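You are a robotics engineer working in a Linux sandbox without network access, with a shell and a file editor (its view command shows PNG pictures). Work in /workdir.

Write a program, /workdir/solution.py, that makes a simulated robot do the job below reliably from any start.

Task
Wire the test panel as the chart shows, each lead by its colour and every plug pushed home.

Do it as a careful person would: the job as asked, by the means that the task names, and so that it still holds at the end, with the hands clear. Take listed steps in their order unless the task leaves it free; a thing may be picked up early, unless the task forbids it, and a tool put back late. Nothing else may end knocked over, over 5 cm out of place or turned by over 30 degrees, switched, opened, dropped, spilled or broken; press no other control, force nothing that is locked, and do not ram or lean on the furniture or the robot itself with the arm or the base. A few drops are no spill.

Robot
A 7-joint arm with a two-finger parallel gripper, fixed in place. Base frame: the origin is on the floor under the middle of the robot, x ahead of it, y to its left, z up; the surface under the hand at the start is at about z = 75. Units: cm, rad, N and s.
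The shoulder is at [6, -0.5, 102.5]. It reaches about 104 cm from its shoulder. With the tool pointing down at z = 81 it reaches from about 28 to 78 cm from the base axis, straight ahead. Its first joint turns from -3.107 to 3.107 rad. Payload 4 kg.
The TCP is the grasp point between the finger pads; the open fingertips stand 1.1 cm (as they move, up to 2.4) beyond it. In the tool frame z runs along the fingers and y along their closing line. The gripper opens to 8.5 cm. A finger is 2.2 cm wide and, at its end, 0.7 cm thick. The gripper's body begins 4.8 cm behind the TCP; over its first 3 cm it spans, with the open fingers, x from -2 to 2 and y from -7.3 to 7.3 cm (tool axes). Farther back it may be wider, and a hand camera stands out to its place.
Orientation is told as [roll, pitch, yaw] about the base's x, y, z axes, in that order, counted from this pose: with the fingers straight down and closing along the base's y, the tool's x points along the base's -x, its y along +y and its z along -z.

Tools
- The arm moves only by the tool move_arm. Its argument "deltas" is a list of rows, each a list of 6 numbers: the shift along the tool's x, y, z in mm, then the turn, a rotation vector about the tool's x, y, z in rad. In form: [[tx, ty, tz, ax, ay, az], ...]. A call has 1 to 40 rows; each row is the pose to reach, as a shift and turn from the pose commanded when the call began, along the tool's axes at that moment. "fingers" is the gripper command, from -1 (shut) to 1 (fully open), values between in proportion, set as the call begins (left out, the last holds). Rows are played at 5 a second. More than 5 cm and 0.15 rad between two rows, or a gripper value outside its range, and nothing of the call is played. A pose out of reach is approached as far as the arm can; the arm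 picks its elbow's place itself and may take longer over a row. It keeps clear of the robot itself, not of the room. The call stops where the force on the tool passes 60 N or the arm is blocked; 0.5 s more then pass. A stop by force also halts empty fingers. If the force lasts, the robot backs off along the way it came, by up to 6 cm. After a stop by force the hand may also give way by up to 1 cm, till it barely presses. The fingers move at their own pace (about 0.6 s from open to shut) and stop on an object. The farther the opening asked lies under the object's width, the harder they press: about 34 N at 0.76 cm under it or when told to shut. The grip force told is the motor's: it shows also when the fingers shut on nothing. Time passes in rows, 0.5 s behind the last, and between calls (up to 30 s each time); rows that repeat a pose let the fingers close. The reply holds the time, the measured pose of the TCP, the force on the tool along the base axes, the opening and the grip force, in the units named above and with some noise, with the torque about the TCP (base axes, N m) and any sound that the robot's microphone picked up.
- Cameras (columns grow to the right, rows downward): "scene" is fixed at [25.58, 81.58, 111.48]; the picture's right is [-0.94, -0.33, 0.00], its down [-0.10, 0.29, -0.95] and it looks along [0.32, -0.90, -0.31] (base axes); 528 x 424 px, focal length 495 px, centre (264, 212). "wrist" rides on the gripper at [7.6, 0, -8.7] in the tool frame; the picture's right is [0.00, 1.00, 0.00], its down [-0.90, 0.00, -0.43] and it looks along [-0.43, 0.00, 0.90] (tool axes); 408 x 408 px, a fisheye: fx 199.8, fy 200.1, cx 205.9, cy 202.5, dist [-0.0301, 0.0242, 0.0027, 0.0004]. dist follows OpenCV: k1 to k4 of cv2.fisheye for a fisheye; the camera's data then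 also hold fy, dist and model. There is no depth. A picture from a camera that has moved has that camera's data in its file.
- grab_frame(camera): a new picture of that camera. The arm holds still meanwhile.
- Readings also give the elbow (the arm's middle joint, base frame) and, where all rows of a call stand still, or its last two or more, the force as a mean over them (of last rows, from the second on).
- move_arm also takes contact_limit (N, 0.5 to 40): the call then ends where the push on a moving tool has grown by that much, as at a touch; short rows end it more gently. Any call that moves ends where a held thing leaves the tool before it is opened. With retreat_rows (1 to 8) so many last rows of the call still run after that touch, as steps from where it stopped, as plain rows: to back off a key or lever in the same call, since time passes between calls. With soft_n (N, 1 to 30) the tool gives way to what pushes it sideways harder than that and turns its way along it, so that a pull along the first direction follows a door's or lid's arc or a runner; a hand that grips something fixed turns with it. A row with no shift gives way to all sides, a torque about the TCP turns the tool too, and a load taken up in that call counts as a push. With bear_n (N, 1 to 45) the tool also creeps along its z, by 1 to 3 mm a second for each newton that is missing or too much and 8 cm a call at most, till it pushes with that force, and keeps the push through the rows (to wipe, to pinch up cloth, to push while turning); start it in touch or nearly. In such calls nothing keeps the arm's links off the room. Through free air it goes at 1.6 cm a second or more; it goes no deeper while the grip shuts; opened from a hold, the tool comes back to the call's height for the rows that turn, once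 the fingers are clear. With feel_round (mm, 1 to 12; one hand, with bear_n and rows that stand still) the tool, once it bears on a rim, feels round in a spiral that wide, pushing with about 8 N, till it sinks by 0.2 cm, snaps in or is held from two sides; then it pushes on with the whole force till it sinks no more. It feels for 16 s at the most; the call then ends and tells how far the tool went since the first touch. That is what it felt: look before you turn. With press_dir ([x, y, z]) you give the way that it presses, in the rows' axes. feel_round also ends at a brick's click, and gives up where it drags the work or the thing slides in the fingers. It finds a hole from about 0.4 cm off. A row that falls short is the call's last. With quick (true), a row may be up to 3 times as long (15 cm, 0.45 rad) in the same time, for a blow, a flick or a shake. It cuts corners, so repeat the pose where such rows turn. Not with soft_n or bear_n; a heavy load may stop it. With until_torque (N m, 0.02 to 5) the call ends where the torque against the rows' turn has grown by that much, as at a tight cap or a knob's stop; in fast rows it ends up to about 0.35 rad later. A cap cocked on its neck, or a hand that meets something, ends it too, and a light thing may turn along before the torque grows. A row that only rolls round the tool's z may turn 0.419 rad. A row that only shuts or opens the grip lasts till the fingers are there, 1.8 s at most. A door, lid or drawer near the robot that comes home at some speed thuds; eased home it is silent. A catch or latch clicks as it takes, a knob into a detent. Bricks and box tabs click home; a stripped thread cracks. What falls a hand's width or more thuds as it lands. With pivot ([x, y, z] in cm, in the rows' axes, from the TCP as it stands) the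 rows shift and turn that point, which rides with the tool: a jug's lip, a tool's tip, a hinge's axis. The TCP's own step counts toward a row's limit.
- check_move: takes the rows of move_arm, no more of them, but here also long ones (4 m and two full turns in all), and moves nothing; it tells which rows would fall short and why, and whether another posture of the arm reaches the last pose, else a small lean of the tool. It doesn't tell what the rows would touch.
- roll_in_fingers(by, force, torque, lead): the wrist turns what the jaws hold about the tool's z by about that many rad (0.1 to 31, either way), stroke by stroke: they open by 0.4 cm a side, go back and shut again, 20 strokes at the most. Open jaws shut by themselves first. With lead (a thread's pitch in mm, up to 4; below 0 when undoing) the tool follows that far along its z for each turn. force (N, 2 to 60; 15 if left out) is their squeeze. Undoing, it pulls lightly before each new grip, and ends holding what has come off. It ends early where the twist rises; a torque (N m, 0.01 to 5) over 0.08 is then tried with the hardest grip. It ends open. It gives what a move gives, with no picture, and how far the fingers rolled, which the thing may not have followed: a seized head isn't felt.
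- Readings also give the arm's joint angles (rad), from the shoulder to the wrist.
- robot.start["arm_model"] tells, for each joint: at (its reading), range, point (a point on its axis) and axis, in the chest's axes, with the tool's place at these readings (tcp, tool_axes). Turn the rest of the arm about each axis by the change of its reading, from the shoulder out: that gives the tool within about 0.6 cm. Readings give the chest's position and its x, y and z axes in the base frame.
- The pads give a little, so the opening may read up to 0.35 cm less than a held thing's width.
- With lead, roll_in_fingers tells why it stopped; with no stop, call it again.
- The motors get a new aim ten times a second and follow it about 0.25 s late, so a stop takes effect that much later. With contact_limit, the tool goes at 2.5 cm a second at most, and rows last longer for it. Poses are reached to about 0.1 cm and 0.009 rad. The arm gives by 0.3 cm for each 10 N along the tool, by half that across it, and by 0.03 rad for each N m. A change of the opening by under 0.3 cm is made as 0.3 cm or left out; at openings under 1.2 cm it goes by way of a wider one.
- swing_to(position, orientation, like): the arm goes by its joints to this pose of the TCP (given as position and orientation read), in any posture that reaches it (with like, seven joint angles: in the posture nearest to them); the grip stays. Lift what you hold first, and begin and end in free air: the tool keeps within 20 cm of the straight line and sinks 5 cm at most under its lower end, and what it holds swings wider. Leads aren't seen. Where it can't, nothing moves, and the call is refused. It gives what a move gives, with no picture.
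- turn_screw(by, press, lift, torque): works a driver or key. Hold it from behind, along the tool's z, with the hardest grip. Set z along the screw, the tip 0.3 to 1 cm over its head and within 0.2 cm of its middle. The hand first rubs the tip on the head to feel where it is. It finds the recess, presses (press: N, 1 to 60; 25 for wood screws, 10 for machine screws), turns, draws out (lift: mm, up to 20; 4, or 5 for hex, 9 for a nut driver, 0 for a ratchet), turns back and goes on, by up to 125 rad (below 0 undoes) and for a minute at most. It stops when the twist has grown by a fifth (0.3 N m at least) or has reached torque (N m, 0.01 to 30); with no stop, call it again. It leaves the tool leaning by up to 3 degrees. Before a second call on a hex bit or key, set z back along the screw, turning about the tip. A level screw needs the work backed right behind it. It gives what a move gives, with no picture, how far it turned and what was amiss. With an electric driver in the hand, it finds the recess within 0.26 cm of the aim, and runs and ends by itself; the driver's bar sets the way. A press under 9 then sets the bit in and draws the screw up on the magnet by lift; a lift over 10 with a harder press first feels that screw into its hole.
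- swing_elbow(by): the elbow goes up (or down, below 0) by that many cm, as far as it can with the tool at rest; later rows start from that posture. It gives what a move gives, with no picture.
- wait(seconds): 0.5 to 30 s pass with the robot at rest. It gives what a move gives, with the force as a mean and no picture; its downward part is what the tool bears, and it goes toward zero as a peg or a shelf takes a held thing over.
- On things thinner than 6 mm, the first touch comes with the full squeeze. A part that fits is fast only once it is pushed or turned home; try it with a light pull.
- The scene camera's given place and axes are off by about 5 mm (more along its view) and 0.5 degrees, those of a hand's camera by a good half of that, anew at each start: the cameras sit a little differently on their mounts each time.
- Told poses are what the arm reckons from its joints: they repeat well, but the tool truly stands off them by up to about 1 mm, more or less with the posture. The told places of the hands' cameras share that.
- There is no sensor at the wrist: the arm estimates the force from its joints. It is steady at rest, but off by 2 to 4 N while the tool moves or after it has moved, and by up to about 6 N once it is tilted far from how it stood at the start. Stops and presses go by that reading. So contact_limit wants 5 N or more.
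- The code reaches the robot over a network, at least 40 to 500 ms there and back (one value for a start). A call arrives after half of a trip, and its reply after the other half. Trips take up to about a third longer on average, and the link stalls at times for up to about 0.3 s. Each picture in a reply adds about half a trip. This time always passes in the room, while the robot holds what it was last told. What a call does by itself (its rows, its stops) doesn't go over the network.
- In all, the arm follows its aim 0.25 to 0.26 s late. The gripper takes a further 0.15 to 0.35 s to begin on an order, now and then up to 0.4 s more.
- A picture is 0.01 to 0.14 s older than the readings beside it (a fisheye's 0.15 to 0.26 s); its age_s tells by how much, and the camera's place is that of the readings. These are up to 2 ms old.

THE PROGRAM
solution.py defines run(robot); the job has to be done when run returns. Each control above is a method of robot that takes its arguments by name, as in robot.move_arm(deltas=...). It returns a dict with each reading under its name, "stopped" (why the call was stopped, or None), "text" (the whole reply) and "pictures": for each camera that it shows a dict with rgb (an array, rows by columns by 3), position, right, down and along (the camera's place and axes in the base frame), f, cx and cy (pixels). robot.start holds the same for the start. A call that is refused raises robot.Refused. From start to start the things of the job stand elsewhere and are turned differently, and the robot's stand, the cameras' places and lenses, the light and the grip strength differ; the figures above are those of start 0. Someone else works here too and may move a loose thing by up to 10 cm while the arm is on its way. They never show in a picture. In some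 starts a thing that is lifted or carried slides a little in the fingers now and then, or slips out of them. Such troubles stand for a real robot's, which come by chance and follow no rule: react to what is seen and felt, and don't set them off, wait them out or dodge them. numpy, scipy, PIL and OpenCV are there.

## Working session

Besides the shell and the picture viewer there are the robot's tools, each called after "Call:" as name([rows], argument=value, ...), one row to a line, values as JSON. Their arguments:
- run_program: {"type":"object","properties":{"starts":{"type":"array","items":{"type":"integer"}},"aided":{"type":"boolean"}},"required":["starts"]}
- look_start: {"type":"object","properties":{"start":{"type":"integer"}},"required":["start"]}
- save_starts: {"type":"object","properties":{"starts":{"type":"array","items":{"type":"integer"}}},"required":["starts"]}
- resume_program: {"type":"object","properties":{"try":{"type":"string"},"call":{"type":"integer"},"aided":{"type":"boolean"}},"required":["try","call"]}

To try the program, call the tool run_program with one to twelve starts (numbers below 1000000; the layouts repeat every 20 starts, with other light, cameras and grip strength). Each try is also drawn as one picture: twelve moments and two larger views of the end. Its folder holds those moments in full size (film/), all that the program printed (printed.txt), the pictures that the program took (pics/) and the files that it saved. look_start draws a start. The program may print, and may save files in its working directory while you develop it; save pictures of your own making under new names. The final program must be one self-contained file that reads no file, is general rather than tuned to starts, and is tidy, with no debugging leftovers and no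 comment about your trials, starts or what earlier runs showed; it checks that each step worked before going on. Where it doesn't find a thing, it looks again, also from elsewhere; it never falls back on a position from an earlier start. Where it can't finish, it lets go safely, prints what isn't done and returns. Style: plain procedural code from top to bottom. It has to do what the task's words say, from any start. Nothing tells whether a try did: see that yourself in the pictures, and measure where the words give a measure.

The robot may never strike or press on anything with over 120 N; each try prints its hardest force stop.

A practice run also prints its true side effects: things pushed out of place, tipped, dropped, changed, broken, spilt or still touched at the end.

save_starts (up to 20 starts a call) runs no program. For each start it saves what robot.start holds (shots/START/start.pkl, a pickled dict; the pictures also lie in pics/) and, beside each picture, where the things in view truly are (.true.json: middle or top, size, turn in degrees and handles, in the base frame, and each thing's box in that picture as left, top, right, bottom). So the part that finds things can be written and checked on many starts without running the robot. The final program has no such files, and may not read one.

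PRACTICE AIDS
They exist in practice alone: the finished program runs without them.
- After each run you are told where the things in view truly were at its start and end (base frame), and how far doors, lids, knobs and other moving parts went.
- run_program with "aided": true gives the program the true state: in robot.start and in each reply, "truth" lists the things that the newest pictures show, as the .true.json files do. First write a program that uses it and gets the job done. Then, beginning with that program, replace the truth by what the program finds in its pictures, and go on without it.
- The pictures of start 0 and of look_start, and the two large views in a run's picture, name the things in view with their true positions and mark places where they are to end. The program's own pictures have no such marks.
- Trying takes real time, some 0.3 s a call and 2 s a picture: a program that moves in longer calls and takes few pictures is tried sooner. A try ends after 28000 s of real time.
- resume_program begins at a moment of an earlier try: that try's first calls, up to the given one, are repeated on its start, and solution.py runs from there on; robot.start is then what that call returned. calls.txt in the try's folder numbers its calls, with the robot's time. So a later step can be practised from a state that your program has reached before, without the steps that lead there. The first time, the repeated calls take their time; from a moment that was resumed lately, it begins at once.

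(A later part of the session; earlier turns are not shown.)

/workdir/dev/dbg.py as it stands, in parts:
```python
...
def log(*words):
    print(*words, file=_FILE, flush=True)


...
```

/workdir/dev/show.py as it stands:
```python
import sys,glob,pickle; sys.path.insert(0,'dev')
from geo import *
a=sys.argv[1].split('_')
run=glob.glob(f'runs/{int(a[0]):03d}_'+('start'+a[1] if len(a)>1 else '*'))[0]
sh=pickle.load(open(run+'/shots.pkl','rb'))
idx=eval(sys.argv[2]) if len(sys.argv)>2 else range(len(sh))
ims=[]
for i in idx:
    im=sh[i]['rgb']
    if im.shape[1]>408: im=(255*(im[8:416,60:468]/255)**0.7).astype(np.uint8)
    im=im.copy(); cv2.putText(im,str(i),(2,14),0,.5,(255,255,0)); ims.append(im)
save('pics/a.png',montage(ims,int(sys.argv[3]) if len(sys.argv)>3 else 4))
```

Call:
run_program(starts=[0,1,3,6,7,12,14,15], aided=true)

```text
start 0: the program crashed; ended at 122 s after 45 calls; force stops 0; side effects: white drive lead b is still touched; picture: runs/020_start0/film.png
truly, at the start (base frame, cm): blue lead middle [50.6, -17.6, 75.4]; blue plug middle [51.8, -2.8, 75.6], turned -4.0 degrees; blue plug middle [49.6, -32.4, 75.6], turned -4.0 degrees; yellow lead middle [45.6, 18.5, 75.5]; yellow plug middle [48.7, 32.9, 75.6], turned -8.0 degrees; yellow plug middle [40.8, 4.4, 75.6], turned -21.0 degrees; white lead middle [49.9, -3.6, 75.3]; white plug middle [53.3, 10.7, 75.4], turned -13.0 degrees; white plug middle [46.8, -17.9, 75.4], turned -13.0 degrees; red lead middle [43.5, 20.3, 75.3]; red plug middle [41.7, 34.9, 75.5], turned 6.0 degrees; red plug middle [46.0, 5.9, 75.5], turned 13.0 degrees
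truly, at the end (base frame, cm): blue lead middle [50.6, -17.6, 75.4]; blue plug middle [51.8, -2.8, 75.6], turned -4.0 degrees; blue plug middle [49.6, -32.4, 75.6], turned -4.0 degrees; yellow lead middle [45.7, 18.5, 75.5]; yellow plug middle [48.7, 32.9, 75.6], turned -8.0 degrees; yellow plug middle [40.8, 4.5, 75.6], turned -22.0 degrees; white lead middle [43.4, 4.6, 79.2]; white plug middle [52.8, 12.6, 75.4], turned 128.0 degrees; white plug middle [43.5, 3.5, 85.7], turned 132.0 degrees; red lead middle [43.5, 20.3, 75.3]; red plug middle [41.7, 34.9, 75.5], turned 6.0 degrees; red plug middle [46.0, 5.9, 75.5], turned 14.0 degrees
Traceback (most recent call last):
  File "solution.py", line 1163, in run
    wire_panel(job)
    ~~~~~~~~~~^^^^^
  File "solution.py", line 1059, in wire_panel
    wire_lead(job, colour)
    ~~~~~~~~~^^^^^^^^^^^^^
  File "solution.py", line 1046, in wire_lead
    lay_down(job, colour, hold, anchor)
    ~~~~~~~~^^^^^^^^^^^^^^^^^^^^^^^^^^^
  File "solution.py", line 886, in lay_down
    travel(job, [(tool[0] + 2.5 * UP, tool[1])], 1, step=2)
    ~~~~~~^^^^^^^^^^^^^^^^^^^^^^^^^^^^^^^^^^^^^^^^^^^^^^^^^
  File "solution.py", line 686, in travel
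    point, axes = read_pose(play(job, poses + poses[-1:] * rest, **options))
                            ~~~~^^^^^^^^^^^^^^^^^^^^^^^^^^^^^^^^^^^^^^^^^^^
  File "solution.py", line 673, in play
    reply = note(job, job["robot"].move_arm(deltas=rows_for(start, poses[:count]), **options), poses[count - 1])
                      ~~~~~~~~~~~~~~~~~~~~~^^^^^^^^^^^^^^^^^^^^^^^^^^^^^^^^^^^^^^^^^^^^^^^^^^
Refused: row 1 steps farther than a row can; nothing moved

start 1: the program crashed; ended at 419 s after 186 calls; force stops 0; side effects: none; picture: runs/020_start1/film.png
truly, at the start (base frame, cm): blue lead middle [43.1, 6.0, 75.4]; blue plug middle [48.4, 19.8, 75.6], turned -21.0 degrees; blue plug middle [37.5, -7.8, 75.6], turned -25.0 degrees; yellow lead middle [52.9, 35.2, 75.4]; yellow plug middle [47.7, 49.2, 75.6], turned 20.0 degrees; yellow plug middle [57.9, 21.3, 75.6], turned 20.0 degrees; white lead middle [61.8, 8.7, 75.3]; white plug middle [62.6, 23.3, 75.4], turned -3.0 degrees; white plug middle [61.2, -5.9, 75.4], turned -3.0 degrees; red lead middle [51.8, 26.6, 75.3]; red plug middle [53.4, 41.2, 75.5], turned -6.0 degrees; red plug middle [50.1, 12.0, 75.5], turned -9.0 degrees
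truly, at the end (base frame, cm): blue lead middle [67.3, 25.2, 79.0]; blue plug middle [69.6, 21.3, 80.7], turned 90.0 degrees; blue plug middle [55.3, 29.2, 76.2], turned 49.0 degrees; yellow lead middle [53.3, 35.3, 75.3]; yellow plug middle [47.7, 49.1, 75.6], turned 19.0 degrees; yellow plug middle [58.7, 21.5, 75.6], turned 18.0 degrees; white lead middle [77.1, 24.6, 83.4]; white plug middle [79.1, 30.7, 80.2], turned -91.0 degrees; white plug middle [73.6, 21.3, 80.9], turned -91.0 degrees; red lead middle [79.3, 9.7, 85.5]; red plug middle [79.1, 3.4, 80.8], turned 180.0 degrees; red plug middle [73.6, 12.3, 80.8], turned -90.0 degrees; wiring chart middle [94.3, 17.7, 88.3], turned -89.0 degrees; output flange middle [57.3, 64.3, 77.6], turned -80.0 degrees; hub cap middle [73.3, 61.3, 75.8], turned 90.0 degrees
Traceback (most recent call last):
  File "solution.py", line 1163, in run
    wire_panel(job)
    ~~~~~~~~~~^^^^^
  File "solution.py", line 1059, in wire_panel
    wire_lead(job, colour)
    ~~~~~~~~~^^^^^^^^^^^^^
  File "solution.py", line 1034, in wire_lead
    hold, failures = pull_out(job, colour, inside[0]), 0
                     ~~~~~~~~^^^^^^^^^^^^^^^^^^^^^^^^
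  File "solution.py", line 1012, in pull_out
    hold = regrip(job, colour, socket)
  File "solution.py", line 999, in regrip
    hop(job, (point - 12 * axes[:, 2] + 2 * UP, axes), 18, side=1, fingers=opening(2 * wide + 1.2))
    ~~~^^^^^^^^^^^^^^^^^^^^^^^^^^^^^^^^^^^^^^^^^^^^^^^^^^^^^^^^^^^^^^^^^^^^^^^^^^^^^^^^^^^^^^^^^^^^
  File "solution.py", line 718, in hop
    return travel(job, above + [goal], **options)
  File "solution.py", line 686, in travel
    point, axes = read_pose(play(job, poses + poses[-1:] * rest, **options))
                            ~~~~^^^^^^^^^^^^^^^^^^^^^^^^^^^^^^^^^^^^^^^^^^^
  File "solution.py", line 673, in play
    reply = note(job, job["robot"].move_arm(deltas=rows_for(start, poses[:count]), **options), poses[count - 1])
                      ~~~~~~~~~~~~~~~~~~~~~^^^^^^^^^^^^^^^^^^^^^^^^^^^^^^^^^^^^^^^^^^^^^^^^^^
Refused: row 1 steps farther than a row can; nothing moved

start 3: the program ran to its end; ended at 598 s after 257 calls; force stops 0; side effects: none; picture: runs/020_start3/film.png
truly, at the start (base frame, cm): blue lead middle [5.8, -37.8, 75.4]; blue plug middle [19.6, -32.4, 75.6], turned -68.0 degrees; blue plug middle [-8.0, -43.4, 75.6], turned -68.0 degrees; yellow lead middle [42.7, -39.3, 75.4]; yellow plug middle [56.9, -34.8, 75.6], turned -73.0 degrees; yellow plug middle [28.5, -43.6, 75.6], turned -73.0 degrees; white lead middle [-1.5, -47.3, 75.3]; white plug middle [13.2, -47.4, 75.4], turned -90.0 degrees; white plug middle [-16.1, -47.4, 75.4], turned -90.0 degrees; red lead middle [42.2, -51.3, 75.3]; red plug middle [56.7, -53.7, 75.5], turned -100.0 degrees; red plug middle [27.7, -48.6, 75.5], turned -100.0 degrees
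truly, at the end (base frame, cm): blue lead middle [30.3, -63.4, 84.1]; blue plug middle [34.7, -59.5, 79.9], turned 180.0 degrees; blue plug middle [26.3, -59.6, 80.6], turned 180.0 degrees; yellow lead middle [11.5, -63.2, 84.5]; yellow plug middle [8.8, -59.6, 79.9], turned 0.0 degrees; yellow plug middle [17.3, -59.6, 80.7], turned -1.0 degrees; white lead middle [29.2, -68.5, 84.4]; white plug middle [26.2, -63.6, 80.9], turned -1.0 degrees; white plug middle [35.6, -69.1, 80.3], turned -1.0 degrees; red lead middle [14.7, -66.7, 83.7]; red plug middle [17.3, -63.6, 80.8], turned -1.0 degrees; red plug middle [8.4, -69.1, 80.8], turned 0.0 degrees; wiring chart middle [25.5, -85.0, 88.3], turned 180.0 degrees
missing [] {'snap'}

start 6: the program ran to its end; ended at 1115 s after 504 calls; force stops 0; side effects: none; picture: runs/020_start6/film.png
truly, at the start (base frame, cm): blue lead middle [15.7, -37.0, 75.4]; blue plug middle [29.3, -31.1, 75.6], turned -66.0 degrees; blue plug middle [2.2, -43.2, 75.6], turned -66.0 degrees; yellow lead middle [40.7, -45.9, 75.4]; yellow plug middle [55.5, -45.6, 75.6], turned -89.0 degrees; yellow plug middle [25.9, -46.1, 75.6], turned -89.0 degrees; white lead middle [2.7, -50.8, 75.3]; white plug middle [17.3, -52.4, 75.4], turned -96.0 degrees; white plug middle [-11.9, -49.4, 75.4], turned -96.0 degrees; red lead middle [37.4, -40.7, 75.3]; red plug middle [52.1, -41.0, 75.5], turned -91.0 degrees; red plug middle [22.8, -40.3, 75.5], turned -91.0 degrees
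truly, at the end (base frame, cm): blue lead middle [32.0, -59.4, 84.1]; blue plug middle [39.7, -59.6, 79.9], turned 180.0 degrees; blue plug middle [31.3, -59.6, 80.7], turned 0.0 degrees; yellow lead middle [18.0, -59.0, 79.3]; yellow plug middle [13.9, -59.6, 79.9], turned 0.0 degrees; yellow plug middle [21.4, -47.6, 75.8], turned 78.0 degrees; white lead middle [34.0, -69.4, 84.4]; white plug middle [40.7, -69.2, 80.3], turned 180.0 degrees; white plug middle [31.3, -63.6, 80.8], turned 179.0 degrees; red lead middle [18.6, -65.7, 83.8]; red plug middle [13.3, -69.1, 80.8], turned 179.0 degrees; red plug middle [22.3, -63.6, 80.8], turned 180.0 degrees; wiring chart middle [30.5, -84.4, 88.3], turned 178.0 degrees
missing ['M2'] {'snap'}

start 7: the program ran to its end; ended at 726 s after 289 calls; force stops 0; side effects: none; picture: runs/020_start7/film.png
truly, at the start (base frame, cm): blue lead middle [40.1, -2.2, 75.4]; blue plug middle [43.7, 12.2, 75.6], turned -14.0 degrees; blue plug middle [36.7, -16.6, 75.6], turned -14.0 degrees; yellow lead middle [51.6, 18.2, 75.4]; yellow plug middle [52.0, 33.1, 75.6], turned -2.0 degrees; yellow plug middle [51.1, 3.4, 75.6], turned -2.0 degrees; white lead middle [57.2, -6.5, 75.3]; white plug middle [55.5, 8.1, 75.4], turned 7.0 degrees; white plug middle [59.0, -21.0, 75.4], turned 7.0 degrees; red lead middle [58.1, 32.7, 75.3]; red plug middle [57.5, 47.3, 75.5], turned 2.0 degrees; red plug middle [58.5, 18.0, 75.5], turned 2.0 degrees
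truly, at the end (base frame, cm): blue lead middle [67.3, 20.1, 83.5]; blue plug middle [64.6, 16.3, 80.6], turned 90.0 degrees; blue plug middle [64.5, 24.6, 79.9], turned 90.0 degrees; yellow lead middle [65.2, 0.8, 82.9]; yellow plug middle [64.6, 7.3, 80.7], turned -90.0 degrees; yellow plug middle [64.6, -1.1, 80.0], turned -90.0 degrees; white lead middle [73.9, 18.9, 84.1]; white plug middle [68.6, 16.3, 80.9], turned 89.0 degrees; white plug middle [74.1, 25.6, 80.3], turned 89.0 degrees; red lead middle [71.1, 4.8, 83.7]; red plug middle [68.6, 7.2, 80.8], turned 91.0 degrees; red plug middle [74.1, -1.6, 80.8], turned -180.0 degrees; wiring chart middle [88.9, 3.0, 88.3], turned -93.0 degrees
missing [] {'snap'}

start 12: the program ran to its end; ended at 876 s after 385 calls; force stops 0; side effects: none; picture: runs/020_start12/film.png
truly, at the start (base frame, cm): blue lead middle [46.5, -6.2, 75.4]; blue plug middle [49.2, 8.4, 75.6], turned -10.0 degrees; blue plug middle [44.0, -20.8, 75.6], turned -10.0 degrees; yellow lead middle [45.3, 33.0, 75.4]; yellow plug middle [42.0, 47.5, 75.6], turned 13.0 degrees; yellow plug middle [48.6, 18.6, 75.6], turned 13.0 degrees; white lead middle [52.6, -5.3, 75.3]; white plug middle [52.7, 9.3, 75.4], turned 0.0 degrees; white plug middle [52.6, -20.0, 75.4], turned 0.0 degrees; red lead middle [53.2, 33.1, 75.3]; red plug middle [53.4, 47.8, 75.5], turned -1.0 degrees; red plug middle [52.8, 18.4, 75.5], turned -1.0 degrees; output flange middle [52.3, 64.3, 77.6], turned -80.0 degrees
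truly, at the end (base frame, cm): blue lead middle [68.3, 25.4, 83.9]; blue plug middle [64.6, 21.3, 80.7], turned 90.0 degrees; blue plug middle [64.7, 29.7, 79.9], turned 90.0 degrees; yellow lead middle [45.0, 8.8, 75.6]; yellow plug middle [43.7, -5.6, 75.7], turned 148.0 degrees; yellow plug middle [39.7, 20.6, 75.7], turned -79.0 degrees; white lead middle [74.1, 24.0, 84.6]; white plug middle [74.2, 30.7, 80.3], turned -90.0 degrees; white plug middle [68.6, 21.3, 80.9], turned -90.0 degrees; red lead middle [72.0, 9.3, 83.6]; red plug middle [68.7, 12.3, 80.9], turned 90.0 degrees; red plug middle [74.1, 3.4, 80.8], turned 90.0 degrees; wiring chart middle [89.9, 14.8, 88.3], turned -92.0 degrees
missing ['M2', 'ELBOW'] set()

start 14: the program crashed; ended at 408 s after 185 calls; force stops 0; side effects: white drive lead a is still touched; picture: runs/020_start14/film.png
truly, at the start (base frame, cm): blue lead middle [45.9, 8.3, 75.4]; blue plug middle [44.4, 23.1, 75.6], turned 6.0 degrees; blue plug middle [47.5, -6.4, 75.6], turned 6.0 degrees; yellow lead middle [55.5, 43.0, 75.4]; yellow plug middle [59.9, 57.2, 75.6], turned -17.0 degrees; yellow plug middle [50.9, 28.8, 75.6], turned -17.0 degrees; white lead middle [57.6, 6.9, 75.3]; white plug middle [55.7, 21.4, 75.4], turned 8.0 degrees; white plug middle [59.7, -7.6, 75.4], turned 8.0 degrees; red lead middle [50.3, 46.4, 75.3]; red plug middle [55.3, 60.2, 75.5], turned -20.0 degrees; red plug middle [45.1, 32.7, 75.5], turned -20.0 degrees
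truly, at the end (base frame, cm): blue lead middle [45.9, 8.3, 75.4]; blue plug middle [44.4, 23.1, 75.6], turned 6.0 degrees; blue plug middle [47.5, -6.4, 75.6], turned 6.0 degrees; yellow lead middle [56.1, 42.8, 75.4]; yellow plug middle [59.9, 57.2, 75.6], turned -18.0 degrees; yellow plug middle [51.1, 28.8, 75.6], turned -29.0 degrees; white lead middle [50.1, 20.1, 89.7]; white plug middle [48.1, 16.6, 96.6], turned -164.0 degrees; white plug middle [54.5, 22.9, 76.9], turned 171.0 degrees; red lead middle [50.3, 46.4, 75.3]; red plug middle [55.3, 60.2, 75.5], turned -20.0 degrees; red plug middle [45.1, 32.7, 75.5], turned -21.0 degrees; wiring chart middle [90.0, 24.5, 88.3], turned -91.0 degrees
Traceback (most recent call last):
  File "solution.py", line 1163, in run
    wire_panel(job)
    ~~~~~~~~~~^^^^^
  File "solution.py", line 1059, in wire_panel
    wire_lead(job, colour)
    ~~~~~~~~~^^^^^^^^^^^^^
  File "solution.py", line 1036, in wire_lead
    hold = fetch(job, colour, socket, anchor, failures)
  File "solution.py", line 917, in fetch
    lay_down(job, colour, hold, anchor)
    ~~~~~~~~^^^^^^^^^^^^^^^^^^^^^^^^^^^
  File "solution.py", line 887, in lay_down
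    travel(job, [tool], 1, step=0.5, contact_limit=8)
    ~~~~~~^^^^^^^^^^^^^^^^^^^^^^^^^^^^^^^^^^^^^^^^^^^
  File "solution.py", line 686, in travel
    point, axes = read_pose(play(job, poses + poses[-1:] * rest, **options))
                            ~~~~^^^^^^^^^^^^^^^^^^^^^^^^^^^^^^^^^^^^^^^^^^^
  File "solution.py", line 673, in play
    reply = note(job, job["robot"].move_arm(deltas=rows_for(start, poses[:count]), **options), poses[count - 1])
                      ~~~~~~~~~~~~~~~~~~~~~^^^^^^^^^^^^^^^^^^^^^^^^^^^^^^^^^^^^^^^^^^^^^^^^^^
Refused: row 1 steps farther than a row can; nothing moved

start 15: the program ran to its end; ended at 1074 s after 461 calls; force stops 0; side effects: none; picture: runs/020_start15/film.png
truly, at the start (base frame, cm): blue lead middle [57.5, -19.8, 75.4]; blue plug middle [57.2, -4.9, 75.6], turned 2.0 degrees; blue plug middle [58.1, -34.6, 75.6], turned 2.0 degrees; yellow lead middle [54.4, 26.7, 75.4]; yellow plug middle [54.6, 41.5, 75.6], turned -1.0 degrees; yellow plug middle [54.2, 11.9, 75.6], turned -1.0 degrees; white lead middle [60.1, -8.4, 75.3]; white plug middle [61.3, 6.2, 75.4], turned -5.0 degrees; white plug middle [59.6, -23.1, 75.4], turned 0.0 degrees; red lead middle [51.6, 19.0, 75.3]; red plug middle [51.5, 33.7, 75.5], turned 0.0 degrees; red plug middle [51.6, 4.3, 75.5], turned 0.0 degrees
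truly, at the end (base frame, cm): blue lead middle [73.0, 14.3, 83.8]; blue plug middle [69.6, 19.7, 79.8], turned -91.0 degrees; blue plug middle [69.6, 11.3, 80.6], turned -91.0 degrees; yellow lead middle [73.2, -3.4, 84.4]; yellow plug middle [69.6, -6.1, 79.9], turned 90.0 degrees; yellow plug middle [69.5, 2.3, 80.7], turned 90.0 degrees; white lead middle [73.8, 15.0, 76.6]; white plug middle [59.6, 18.0, 75.9], turned 165.0 degrees; white plug middle [80.9, 16.8, 76.7], turned 50.0 degrees; red lead middle [75.9, 0.0, 83.6]; red plug middle [79.1, -6.6, 80.8], turned -89.0 degrees; red plug middle [73.6, 2.3, 80.8], turned 0.0 degrees; wiring chart middle [94.9, 10.6, 88.3], turned -91.0 degrees
missing ['USB', 'COMPUTER'] {'snap'}
```

```bash
cd /workdir; cat > dev/lg.sh <<'E'
#!/bin/bash
# lg.sh RUN START [from-pattern] [n]: the say lines plus stopped calls, compactly
f=runs/$(printf %03d $1)_start$2/log.txt
awk '/^>> \[shot/{gsub(/[^0-9]/,"",$3); s=$3; next} /^>>/{print "#" s substr($0,3); next} /stopped|short|reach|block/ && !/it sank|the push|contact/ {print}' $f | sed 's/  */ /g; s/\[ /[/g; s/ \]/]/g; s/err(d,w,n)/e/' | cut -c1-${W:-170}
E
chmod +x dev/lg.sh; tail -22 runs/020_start0/log.txt | cut -c1-220 | sed 's/  */ /g'; echo; grep -h 'short\|reach\|block\|limit' runs/020_start0/calls.txt | head -3 | cut -c1-300
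```

```text
>> held [-19.9 -24.5 1. ] rpy [ -0. -0. -102.] err(d,w,n) [ 0.02 -0.02 0.03] yaw -0.2 tilt -0.0 1.6
 t53.6 [-19.88 8.01 21.64] [ 0. -0. -2.27] F [-0.5, -1.4, -1.0] w 1.6 q [ 0.08 0.36 -0.38 1.56 0.14 1.25 0.39] el 141.99 
 t59.0 [-26. 13.18 24.8 ] [-0. 0.53 -0.18] F [0.6, -0.4, -2.3] w 1.64 q [-0.14 0.73 -0.96 1.23 0.16 1.78 2.19] el 134.08 
>> [scene 12] hang t59 [-20.8 10.8 -1.4] y63 t1; [-26.7 13.3 22.4] y77 t70;
 t64.7 [0.31 4.48 7.97] [-0. -0.61 0. ] F [-2.6, -0.8, 1.0] w 1.64 q [-0.02 0.66 -0.41 1.81 1.36 0.39 1.69] el 135.81 
 t66.2 [0.22 4.45 5.29] [ 0. -0.66 -0. ] F [-2.9, -1.0, -0.3] w 1.64 q [ 0.04 0.7 -0.32 1.89 1.85 0.35 1.18] el 134.81 
 t67.6 [0.32 4.51 4.22] [ 0. -0.66 -0. ] F [-2.9, -0.8, 1.9] w 1.64 q [ 0.03 0.73 -0.34 1.89 1.92 0.37 1.11] el 134.01 
>> [shot 13]
>> held [2.3 4.5 2.7] rpy err(d,w,n) [-0.01 0.03 -0.01] yaw 1.0 tilt -1.1 1.64
 t85.1 [0.4 4.88 3.9 ] [ 0.01 -0.68 -0. ] F [-7.2, -0.8, 15.5] w 1.6 q [ 0.02 0.74 -0.36 1.9 1.97 0.4 1.06] el 133.6 
>> push USB 4 [0.34 0.39 1.03] [-7.2 -0.79 15.5 ] set() 17.5
 t86.4 [0.32 4.45 4.4 ] [-0.01 -0.65 0. ] F [-3.9, -2.3, 0.3] w 1.6 q [ 0.06 0.72 -0.3 1.87 1.81 0.35 1.2 ] el 134.31 
 t87.6 [0.2 4.59 4.22] [ 0. -0.66 0. ] F [-3.7, -2.4, 0.4] w 1.6 q [ 0.04 0.73 -0.33 1.89 1.91 0.37 1.11] el 134.11 
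>> [shot 14]
>> held [2.1 4.6 2.7] rpy err(d,w,n) [-0.01 0.06 0.01] yaw 1.1 tilt -1.1 1.6
 t105.2 [0.14 5.03 3.83] [ 0. -0.69 0. ] F [2.0, 0.8, 6.0] w 1.6 q [ 0.03 0.75 -0.37 1.91 2.01 0.43 1.02] el 133.5 
>> push USB 7 [0.09 0.53 0.98] [2. 0.8 6. ] set() 17.6
>> lay down [-24. -11.39 -1.27] 1.6
 t106.8 [-0.12 4.92 7.24] [-0. -0.67 0. ] F [-2.8, -1.8, -0.5] w 1.6 q [ 0.11 0.65 -0.24 1.89 1.72 0.31 1.26] el 136.2 
 t114.1 [-24. 8.63 20.68] [-0. 0.77 1.57] F [-1.1, -0.2, -0.6] w 1.6 q [ 1.42 0.89 1.25 1.47 3.06 -1.53 1.35] el 128.5 
 t118.7 [-23.98 -0.27 12. ] [-0. 0.77 -1.22] F [-0.4, -1.2, -1.1] w 1.6 q [ 0.26 0.79 0.92 1.78 2.22 -1.72 -0.2 ] el 131.8 
 t121.8 [-24.04 -4.05 8.34] [-0. 0.77 -2.42] F [-2.8, -1.7, -1.5] w 1.6 q [-0.19 0.44 0.44 2.53 1.5 -0.92 -0.31] el 140.29 
```

```bash
cd /workdir; tail -3 runs/020_start0/calls.txt | cut -c1-400; for s in 1 14; do echo "## $s"; tail -4 runs/020_start$s/log.txt | cut -c1-220 | sed 's/  */ /g'; done;  python3 dev/show.py 20_0 '[11,12,13,14]'
```

```text
42 114.1 s move_arm
43 118.7 s move_arm
44 121.8 s move_arm
## 1
>> faces [-16.2 12.4 -3.4] rpy [100. -8. 172.] err(d,w,n) [-0.15 -0.11 0.03] yaw -4.6 tilt -15.6 [(3.2, -7, 0.92), (4.0, 13, 0.95), (2.0, -80, 0.94), (4.5, -53, 0.99)]
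>> plans []
>> ===== blue 4 ['M1']
 t418.6 [-14.12 10.29 13.82] [-0.01 -0.48 3.03] F [0.3, 1.5, 0.0] w 2.69 q [ 0.3 1.21 -0.5 0.3 0.18 2.05 -0.65] el 117.49 
## 14
 t403.1 [-16.16 -10.78 7.19] [-0.02 0.18 2.79] F [-0.2, -0.6, 0.5] w 0.87 q [ 1.23 1.21 1.72 1.87 1.88 -1.44 -2.81] el 116.7 
 t405.5 [-18.04 -9.06 19.93] [0.14 0.05 2.64] F [0.5, -0.8, 0.6] w 0.87 q [ 1.11 1.27 2.1 1.46 2.01 -2.05 -3.06] el 114.29 
 t406.4 [-18.32 -9.43 19.47] [0.15 0.04 2.63] F [0.6, 0.7, 0.8] w 0.87 q [ 1.11 1.28 2.1 1.47 2.02 -2.05 -3.06] el 114.11 
 t407.6 [-18.52 -9.8 19.02] [0.16 0.04 2.62] F [0.3, 0.5, 0.1] w 0.87 q [ 1.1 1.29 2.09 1.48 2.03 -2.05 -3.06] el 113.82 
```

View /workdir/pics/a.png

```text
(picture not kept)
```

```bash
cd /workdir; grep -h -B1 -A1 '>>   push' runs/020_start*/log.txt | grep '>>' | sed 's/  */ /g; s/\[ /[/g' | awk '/push/{if(l)print l; l=substr($0,9)} /press/{l=l " |" substr($0,9)} END{print l}' | sed "s/{'snap'}/S/g; s/set()/-/g; s/\(\.[0-9]\)[0-9]\( *[-0-9. ]*\] [S-]\)/\1\2/g" | cut -c1-120
```

```text
USB 4 [0.34 0.39 1.03] [-7.2 -0.7 15.5 ] - 17.5
USB 7 [0.09 0.53 0.98] [2. 0.8 6. ] - 17.6
USB 4 [0.05 0.1 0.61] [-3.2 -2.11 8.8 ] - 17.8
COMPUTER 4 [0.1 0.06 0.01] [-1.3 -0.6 0.1] S 5.2
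POWER 4 [0.1 0.02 0.16] [1.0 -2.2 -0.4 ] S 4.2
12 V POWER 4 [0.15 -0.05 -0.16] [0.6 -2. -0.5 ] S 4.1
M1 4 [-0.17 -0.01 0.02] [0.1 -1.5 0. ] S 9.5
USB 4 [-0.19 -0.01 0.11] [-1.8 0.6 2.1] S 8.5
COMPUTER 4 [0.24 -0. 0.04] [-0.3 0.3 2.6] S 7.1
POWER 4 [0.07 0.01 0.17] [-1.2 0.8 2.8] S 9.8
12 V POWER 4 [0.11 -0.07 -0.09] [-0.1 -0.2 1.3] S 3.6
M1 4 [-0.01 -0.03 0. ] [-1.6 -0. 1.6] S 3.7
SHOULDER 4 [0.21 0.09 0.66] [-1.2 -0. 1.5] - 6.6
ELBOW 4 [-0.24 0.21 1.61] [0.1 2.4 9.8] - 17.2
ELBOW 7 [0.38 0.74 1.31] [1.9 -0.9 14.1] - 17.5
USB 4 [-0.78 -0.13 0.38] [4.7 7.91 5.3 ] - 18.1
USB 7 [-0.93 0.53 -0.2 ] [-2. -0.7 2. ] - 10.7
USB 4 [-0.46 0.44 0.96] [-0.2 1.4 0.4] - 8.8
POWER 4 [0. -0.1 0.27] [-0.7 0.8 1.2] - 6.9
POWER 7 [-0.67 -0.05 0.31] [-6.6 -4.69 13.4 ] - 17.9
POWER 4 [0. -0.06 -0.02] [0.5 1. 1.5] S 7.4
12 V POWER 4 [0.12 -0.18 -0.2 ] [0.4 0.9 0. ] S 4.0
M1 4 [0. -0.04 0.01] [1. 1.2 1.1] S 4.4
SHOULDER 4 [0.02 -0.12 0.85] [0.5 4.7 7.3 ] - 18.1
M1 4 [0.06 -0.05 -0.06] [-0.2 1.1 1.3] S 4.3
SHOULDER 4 [0.02 -0.03 -0.11] [1. 0.8 0.7] S 10.6
ELBOW 4 [-0.05 -0.14 -0.06] [-1.2 1.1 0.8] S 4.4
M2 4 [-0.1 -0.03 0.03] [-1.4 0.6 2.5] S 3.8
USB 4 [0. 0.04 0.13] [-0.8 -0. -1.1] S 6.1
COMPUTER 4 [0.01 -0.82 0.72] [3.7 -1.1 4.2 ] - 18.1
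COMPUTER 4 [0.01 0.04 0.1 ] [0.1 0. -0.2] S 6.4
POWER 4 [0.07 0.03 0.16] [-1. 0.6 -0.2] S 4.5
12 V POWER 4 [0.15 -0.02 -0.1 ] [-3. -0.9 -0.1 ] S 4.7
M1 4 [-0.03 0.03 0.05] [-0.6 0.3 -1.8] S 4.6
SHOULDER 4 [-0.06 0.08 0.07] [-0.2 -1. -0.5] S 4.4
ELBOW 4 [0.05 -0.03 0.15] [0.3 -1.5 0.5] S 4.4
M2 4 [-0.06 0.03 0.08] [-0.7 -2. 1.1] S 4.3
USB 4 [0.1 -0.08 0.18] [-2.6 0.7 2.5 ] S 7.9
COMPUTER 4 [-1.04 -0.14 0.07] [-5.8 1.5 15.9 ] - 14.8
COMPUTER 7 [0.63 -0.12 -0.18] [-7. 0.5 13.6 ] - 18.0
COMPUTER 4 [0.25 -0.08 -0.06] [-1.2 1. 5.4] S 5.5
POWER 4 [0.19 -0.1 0.38] [-1.4 0.8 4.4] S 9.2
POWER 4 [0.01 -0.08 -0.08] [-2.2 -0.1 4.2 ] S 4.6
12 V POWER 4 [0.16 -0.21 -0.15] [-2. 0.5 2.9 ] S 5.5
M1 4 [0.2 -0.07 -0. ] [-2.5 0.4 4.3 ] S 7.7
SHOULDER 4 [0.2 -0.02 0.08] [-3.9 -0.2 4.7 ] S 4.4
ELBOW 4 [0.1 -0.13 0. ] [-5.7 0.5 5.3 ] S 4.3
ELBOW 4 [0.01 -0.12 0.02] [-2.5 -0.1 4.8 ] S 4.4
ELBOW 4 [0.01 -0.1 0.01] [-3.3 -1.3 4.5 ] S 5.1
USB 4 [0.02 -0.01 -0.02] [-1.8 -3.6 0.8 ] S 5.7
COMPUTER 4 [0.16 -0.04 -0.07] [0.3 -2.4 1.7] S 9.2
POWER 4 [0.06 -0.05 -0.01] [-0.2 -3. 1.7 ] S 4.9
12 V POWER 4 [0.24 -0.11 -0.26] [-2.2 -3. 1.3 ] S 5.2
M1 4 [0.05 -0.04 -0.02] [-2.4 -2.3 1.4] S 5.1
SHOULDER 4 [-0.02 -0.02 -0.01] [-0.4 -3.4 3.9 ] S 4.9
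ELBOW 4 [0.03 -0.12 0.01] [-0.5 -1.7 2.3] S 10.1
ELBOW 4 [-0.02 -0.06 0.04] [-1.0 -3.2 3.1 ] S 4.8
M2 4 [-0.05 -0.04 -0.17] [-0.9 -1.8 0.9] S 4.9
```

```bash
cd /workdir; wc -l parts/*.py dev/*.py; cat parts/p1_geom.py parts/p2_panel.py
```

```text
  133 parts/p1_geom.py
  106 parts/p2_panel.py
  220 parts/p3_plugs.py
  144 parts/p4_plan.py
  119 parts/p5_motion.py
  340 parts/p6_job.py
   44 dev/ba0.py
   61 dev/base.py
   93 dev/dbg.py
   51 dev/geo.py
    6 dev/lib.py
   43 dev/main1.py
   26 dev/main2.py
   11 dev/main3.py
   22 dev/main4.py
   49 dev/main5.py
   51 dev/main5x.py
    8 dev/main6.py
   44 dev/main7.py
   19 dev/main8.py
   11 dev/mk.py
   30 dev/pan.py
    4 dev/resume.py
   12 dev/show.py
   10 dev/t1.py
    7 dev/t10.py
   13 dev/t11.py
   19 dev/t12.py
   15 dev/t2.py
   41 dev/t3.py
    6 dev/t4.py
   18 dev/t5.py
   18 dev/t6.py
   12 dev/t7.py
   11 dev/t8.py
   18 dev/t9.py
   16 dev/tags.py
 1851 total
"""Wires the drive test panel with its four leads.

Lengths are in cm. A pose is a point and a 3 x 3 matrix whose columns are its axes.
Panel axes: u from its front edge to its back, v to the left along it, w up. Their origin
lies on the controller's top, amid its four sockets.
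Plug axes: x the way it points, y across its broad side, z across its flat side. Their
origin is the middle of the grip's front face, which ends up on the socket.
"""
from itertools import product

import cv2
import numpy as np
from scipy import ndimage
from scipy.optimize import least_squares
from scipy.spatial.transform import Rotation

UP = np.array([0.0, 0.0, 1.0])
TOOL_DOWN = np.diag([-1.0, 1.0, -1.0])
NOMINAL_TABLE = 75.0
CAMERA = np.array([7.6, 0.0, -8.7])  # the hand camera, in tool axes
WRIST = 31.0  # from the TCP back to the wrist
FINGER_ROW = 226  # below this row the hand's picture shows the gripper

# The chart's four links, each with the socket first that leaves room for the loose end on
# its left. The back row comes first, because the hand reaches it across the front row.
LINKS = [("USB", "COMPUTER"), ("POWER", "12 V POWER"), ("M1", "SHOULDER"), ("ELBOW", "M2")]

# The panel. Blocks are (u from, u to, v from, v to, w of the top).
PANEL_HEIGHT = 4.42
BLOCKS = {
    "board": (-7.4, 11.6, -25.0, 25.0, -3.65),
    "controller": (-4.7, 5.05, -6.85, 6.85, 0.0),
    "fins": (-3.3, 3.1, -1.6, 1.6, 0.7),
    "shoulder": (-5.95, 0.2, 10.5, 22.3, -0.8),
    "elbow": (-5.95, 0.2, -22.3, -10.5, -0.8),
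    "shoulder motor": (-4.9, -0.5, 17.2, 21.6, 3.3),
    "elbow motor": (-4.9, -0.5, -21.6, -17.2, 3.3),
    "computer": (3.6, 9.65, 11.4, 21.4, -0.6),
    "supply": (3.75, 9.65, -21.7, -11.0, 0.15),
}
SOCKETS = {
    "M1": (-2.0, 4.5, 0.0), "M2": (-2.0, -4.5, 0.0),
    "USB": (2.0, 4.5, 0.0), "POWER": (2.0, -4.5, 0.0),
    "SHOULDER": (-2.0, 12.85, -0.8), "ELBOW": (-2.0, -12.85, -0.8),
    "COMPUTER": (7.45, 13.9, -0.6), "12 V POWER": (7.45, -13.3, 0.15),
}
HOLES = {"M1": (0.95, 1.35), "M2": (0.95, 1.35), "SHOULDER": (0.95, 1.35), "ELBOW": (0.95, 1.35),
         "USB": (0.6, 1.35), "COMPUTER": (0.6, 1.35), "POWER": (0.7,), "12 V POWER": (0.7,)}

# The plugs: the grip's length, half width, half thickness and edge radius; the metal tip's
# length, half width and half thickness. A tapering sleeve joins the grip to the cable.
DRIVE_PLUG = {"grip": (2.6, 0.75, 0.6, 0.12), "tip": (1.2, 0.6, 0.4), "round": False}
PLUGS = {"blue": DRIVE_PLUG, "yellow": DRIVE_PLUG,
         "white": {"grip": (2.5, 0.8, 0.45, 0.12), "tip": (0.9, 0.6, 0.23), "round": False},
         "red": {"grip": (2.6, 0.55, 0.55, 0.28), "tip": (0.9, 0.28, 0.28), "round": True}}
SLEEVE = 1.1
WOOD = np.array([1.0, 0.885, 0.71])  # the table's hue where the white lead looks white


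# ---------------------------------------------------------------- geometry and cameras

def turn(vector):
    return cv2.Rodrigues(np.asarray(vector, float))[0]


def turn_between(a, b):
    """Rotation vector, in base axes, that takes the axes a to the axes b."""
    return Rotation.from_matrix(b @ a.T).as_rotvec()


def unit(v):
    return v / np.linalg.norm(v)


def wrap(angle):
    return (angle + np.pi) % (2 * np.pi) - np.pi


def make_view(picture, mount=np.zeros(6)):
    """A picture with its camera, the camera's pose corrected by `mount` (shift, turn)."""
    left, _, right = np.linalg.svd(np.array([picture["right"], picture["down"], picture["along"]], float).T)
    axes = left @ right
    return {"rgb": np.asarray(picture["rgb"], np.float32), "raw": picture,
            "at": np.array(picture["position"], float) + axes @ mount[:3], "axes": axes @ turn(mount[3:]),
            "f": np.array([picture["f"], picture.get("fy", picture["f"])]),
            "centre": np.array([picture["cx"], picture["cy"]]) - 0.5, "dist": picture.get("dist"),
            "fisheye": picture.get("model") == "fisheye"}


def project(view, points):
    """Pixel places of points; what lies behind a plain lens lands far outside the picture."""
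    q = (np.asarray(points, float) - view["at"]) @ view["axes"]
    if not view["fisheye"]:
        return view["centre"] + view["f"] * q[..., :2] / np.maximum(q[..., 2:], 1e-3)
    radius = np.hypot(q[..., 0], q[..., 1]) + 1e-9
    angle = np.arctan2(radius, q[..., 2])
    k, a2 = view["dist"], np.minimum(angle, 1.5) ** 2
    bent = angle * (1 + a2 * (k[0] + a2 * (k[1] + a2 * (k[2] + a2 * k[3]))))
    return view["centre"] + view["f"] * q[..., :2] * (bent / radius)[..., None]


def sample(image, pixels):
    pixels = np.clip(pixels, -1e4, 1e4).astype(np.float32)
    return cv2.remap(image, pixels[..., 0], pixels[..., 1], cv2.INTER_LINEAR)


def plane_grid(origin, axes, u_range, v_range, per_cm):
    """Points of a plane; rows run along the first axis, columns along the second."""
    u = np.arange(round(u_range[0] * per_cm), round(u_range[1] * per_cm) + 1) / per_cm
    v = np.arange(round(v_range[0] * per_cm), round(v_range[1] * per_cm) + 1) / per_cm
    return origin + u[:, None, None] * axes[:, 0] + v[None, :, None] * axes[:, 1]


def on_panel(panel, point):
    return panel["at"] + np.asarray(point, float) @ panel["axes"].T


def in_panel(panel, point):
    return (np.asarray(point, float) - panel["at"]) @ panel["axes"]


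def ramp(x, low, high):
    return np.clip((x - low) / (high - low), 0, 1)


def to_plane(view, pixel, height):
    """The point at that height which the fisheye shows at that pixel."""
    flat = (np.asarray(pixel, float) - view["centre"]) / view["f"]
    angle = bent = np.linalg.norm(flat) + 1e-9
    for _ in range(8):
        angle = bent / np.polyval([*view["dist"][::-1], 1], angle ** 2)
    ray = view["axes"] @ [*(flat * np.sin(angle) / bent), np.cos(angle)]
    return view["at"] + ray * (height - view["at"][2]) / ray[2]


# ---------------------------------------------------------------- finding the panel

def rough_panel(view):
    """The panel's pose to a few cm, from the colours of its boxes; also how well they fit."""
    grid = plane_grid(np.array([0, 0, NOMINAL_TABLE + PANEL_HEIGHT - 0.3]), np.eye(3), (-120, 120), (-120, 120), 1)
    rgb = cv2.GaussianBlur(view["rgb"], (0, 0), 1.0)
    r, g, b = np.moveaxis(rgb, 2, 0) + 4
    level = np.percentile(g, 70)
    plain = ramp(b / r, 0.72, 0.88) * ramp(g / r, 1.45, 1.25)
    kinds = np.dstack([ramp(g / r, 1.2, 1.7) * ramp(b / g, 1.35, 1.15),
                       ramp(g / level, 0.65, 0.35) * ramp(b / r, 0.55, 0.75) * (rgb.sum(2) > 6),
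                       plain * ramp(g / level, 0.3, 0.5),
                       ramp(b / r, 0.85, 0.72) * ramp(g / level, 0.3, 0.5)]).astype(np.float32)
    kinds = cv2.blur(sample(kinds, project(view, grid)), (3, 3))
    patches = [(0, (5, 8), (13, 20)), (1, (5, 8), (-20, -13)), (1, (-3, 4), (-5, 5)),
               (2, (-4.5, -1), (11.5, 16)), (2, (-4.5, -1), (-16, -11.5)), (3, (-20, -14), (-20, 20))]
    best = (0.0, None)
    for yaw in np.radians(np.arange(0, 360, 3)):
        axes, score = turn(yaw * UP), 1.0
        for kind, u_range, v_range in patches:
            steps = [np.round(axes @ [u, v, 0]).astype(int) for u in np.linspace(*u_range, 3)
                     for v in np.linspace(*v_range, 4)]
            score = score * np.mean([kinds[30 + i:-30 + i, 30 + j:-30 + j, kind]
                                     for i, j, _ in steps], 0)
        if score.max() > best[0]:
            i, j = np.unravel_index(score.argmax(), score.shape)
            best = (score.max(), {"at": grid[30 + i, 30 + j] + 0.3 * UP, "axes": axes})
    return best[1], best[0] ** (1 / len(patches))


def socket_pattern(name, per_cm, blur):
    """How a socket looks from above: a pale plate with a dark hole, on its box."""
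    fine = 5
    half_u, half_v = round(1.1 * per_cm) + 0.5, round(1.5 * per_cm) + 0.5
    u = (np.arange(round(2 * half_u * fine))[:, None] + 0.5) / fine / per_cm - half_u / per_cm
    v = (np.arange(round(2 * half_v * fine))[None, :] + 0.5) / fine / per_cm - half_v / per_cm
    hole = HOLES[name]
    inside = np.hypot(u, v) < hole[0] / 2 if len(hole) == 1 else (abs(u) < hole[0] / 2) & (abs(v) < hole[1] / 2)
    box = 0.7 if name in ("SHOULDER", "ELBOW") else 0.2
    image = np.where(inside, 0.0, np.where((abs(u) < 0.85) & (abs(v) < 1.2), 1.0, box)).astype(np.float32)
    image = cv2.resize(image, None, fx=1 / fine, fy=1 / fine, interpolation=cv2.INTER_AREA)
    return cv2.GaussianBlur(image, (0, 0), blur * per_cm, borderType=cv2.BORDER_REPLICATE)


def socket_match(view, panel, name, reach, per_cm):
    """Likeness to the socket's pattern of each place within `reach` of where it should be."""
    place = on_panel(panel, SOCKETS[name])
    pattern = socket_pattern(name, per_cm, np.linalg.norm(place - view["at"]) / view["f"][0])
    half_u, half_v = (np.array(pattern.shape) // 2 + round(reach * per_cm)) / per_cm
    grid = plane_grid(place, panel["axes"], (-half_u, half_u), (-half_v, half_v), per_cm)
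    return cv2.matchTemplate(sample(view["rgb"].mean(2), project(view, grid)), pattern, cv2.TM_CCOEFF_NORMED)


def lock_on_panel(view, panel):
    """Shifts and turns a rough pose until all sockets fit the picture; also how well they do."""
    best = (-1.0, None)
    for yaw in np.radians(np.arange(-14, 14.1, 1.0)):
        trial = {"at": panel["at"], "axes": turn(yaw * UP) @ panel["axes"]}
        score = np.mean([cv2.dilate(socket_match(view, trial, name, 8, 6), np.ones((3, 3))) for name in SOCKETS], 0)
        if score.max() > best[0]:
            shift = np.array(np.unravel_index(score.argmax(), score.shape)) / 6 - 8
            best = (score.max(), {"at": on_panel(trial, [*shift, 0]), "axes": trial["axes"]})
    return best[1], best[0]


def sight_sockets(view, panel, reach):
    """Pixel places of the sockets that the picture shows plainly."""
    seen = {}
    for name, spot in SOCKETS.items():
        place = on_panel(panel, spot)
        ray = unit(place - view["at"])
        if ray @ view["axes"][:, 2] < np.cos(0.9) or ray[2] > -0.45:
            continue
        score = socket_match(view, panel, name, reach, 20)
        i, j = np.unravel_index(score.argmax(), score.shape)
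        if score[i, j] < 0.75 or min(i, j) == 0 or max(i, j) == len(score) - 1:
            continue
        shift = [k + 0.5 * (a - c) / (a - 2 * b + c - 1e-9) - len(score) // 2
                 for k, (a, b, c) in ((i, score[i - 1:i + 2, j]), (j, score[i, j - 1:j + 2]))]
        seen[name] = project(view, place + panel["axes"][:, :2] @ shift / 20)
    return seen


def adjust(pictures, panel):
    """Fits the panel's pose and the hand camera's mount to the sockets in several pictures.

    Returns both, the number of sightings used and their median error in pixels.
    """
    def pose_of(x):
        return {"at": panel["at"] + x[:3], "axes": turn(x[3] * UP) @ panel["axes"]}

    def errors(x):
        views = [make_view(picture, x[4:]) for picture in pictures]
        misses = [project(view, on_panel(pose_of(x), [SOCKETS[name] for name in seen])) - list(seen.values())
                  for view, seen in zip(views, sightings) if seen]
        return np.concatenate([*(m.ravel() for m in misses), 0.3 * x[4:7], 20 * x[7:], 0.1 * x[:4]])

    x = np.zeros(10)
    for reach in (1.3, 0.6, 0.4):
        sightings = [sight_sockets(make_view(picture, x[4:]), pose_of(x), reach) for picture in pictures]
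        fit = least_squares(errors, x, loss="soft_l1", f_scale=0.4, x_scale=[1, 1, 1, 0.05] + [1] * 3 + [0.05] * 3)
        x = fit.x
    count = sum(map(len, sightings))
    return pose_of(x), x[4:], count, np.median(abs(fit.fun[:max(2 * count, 1)]))
```

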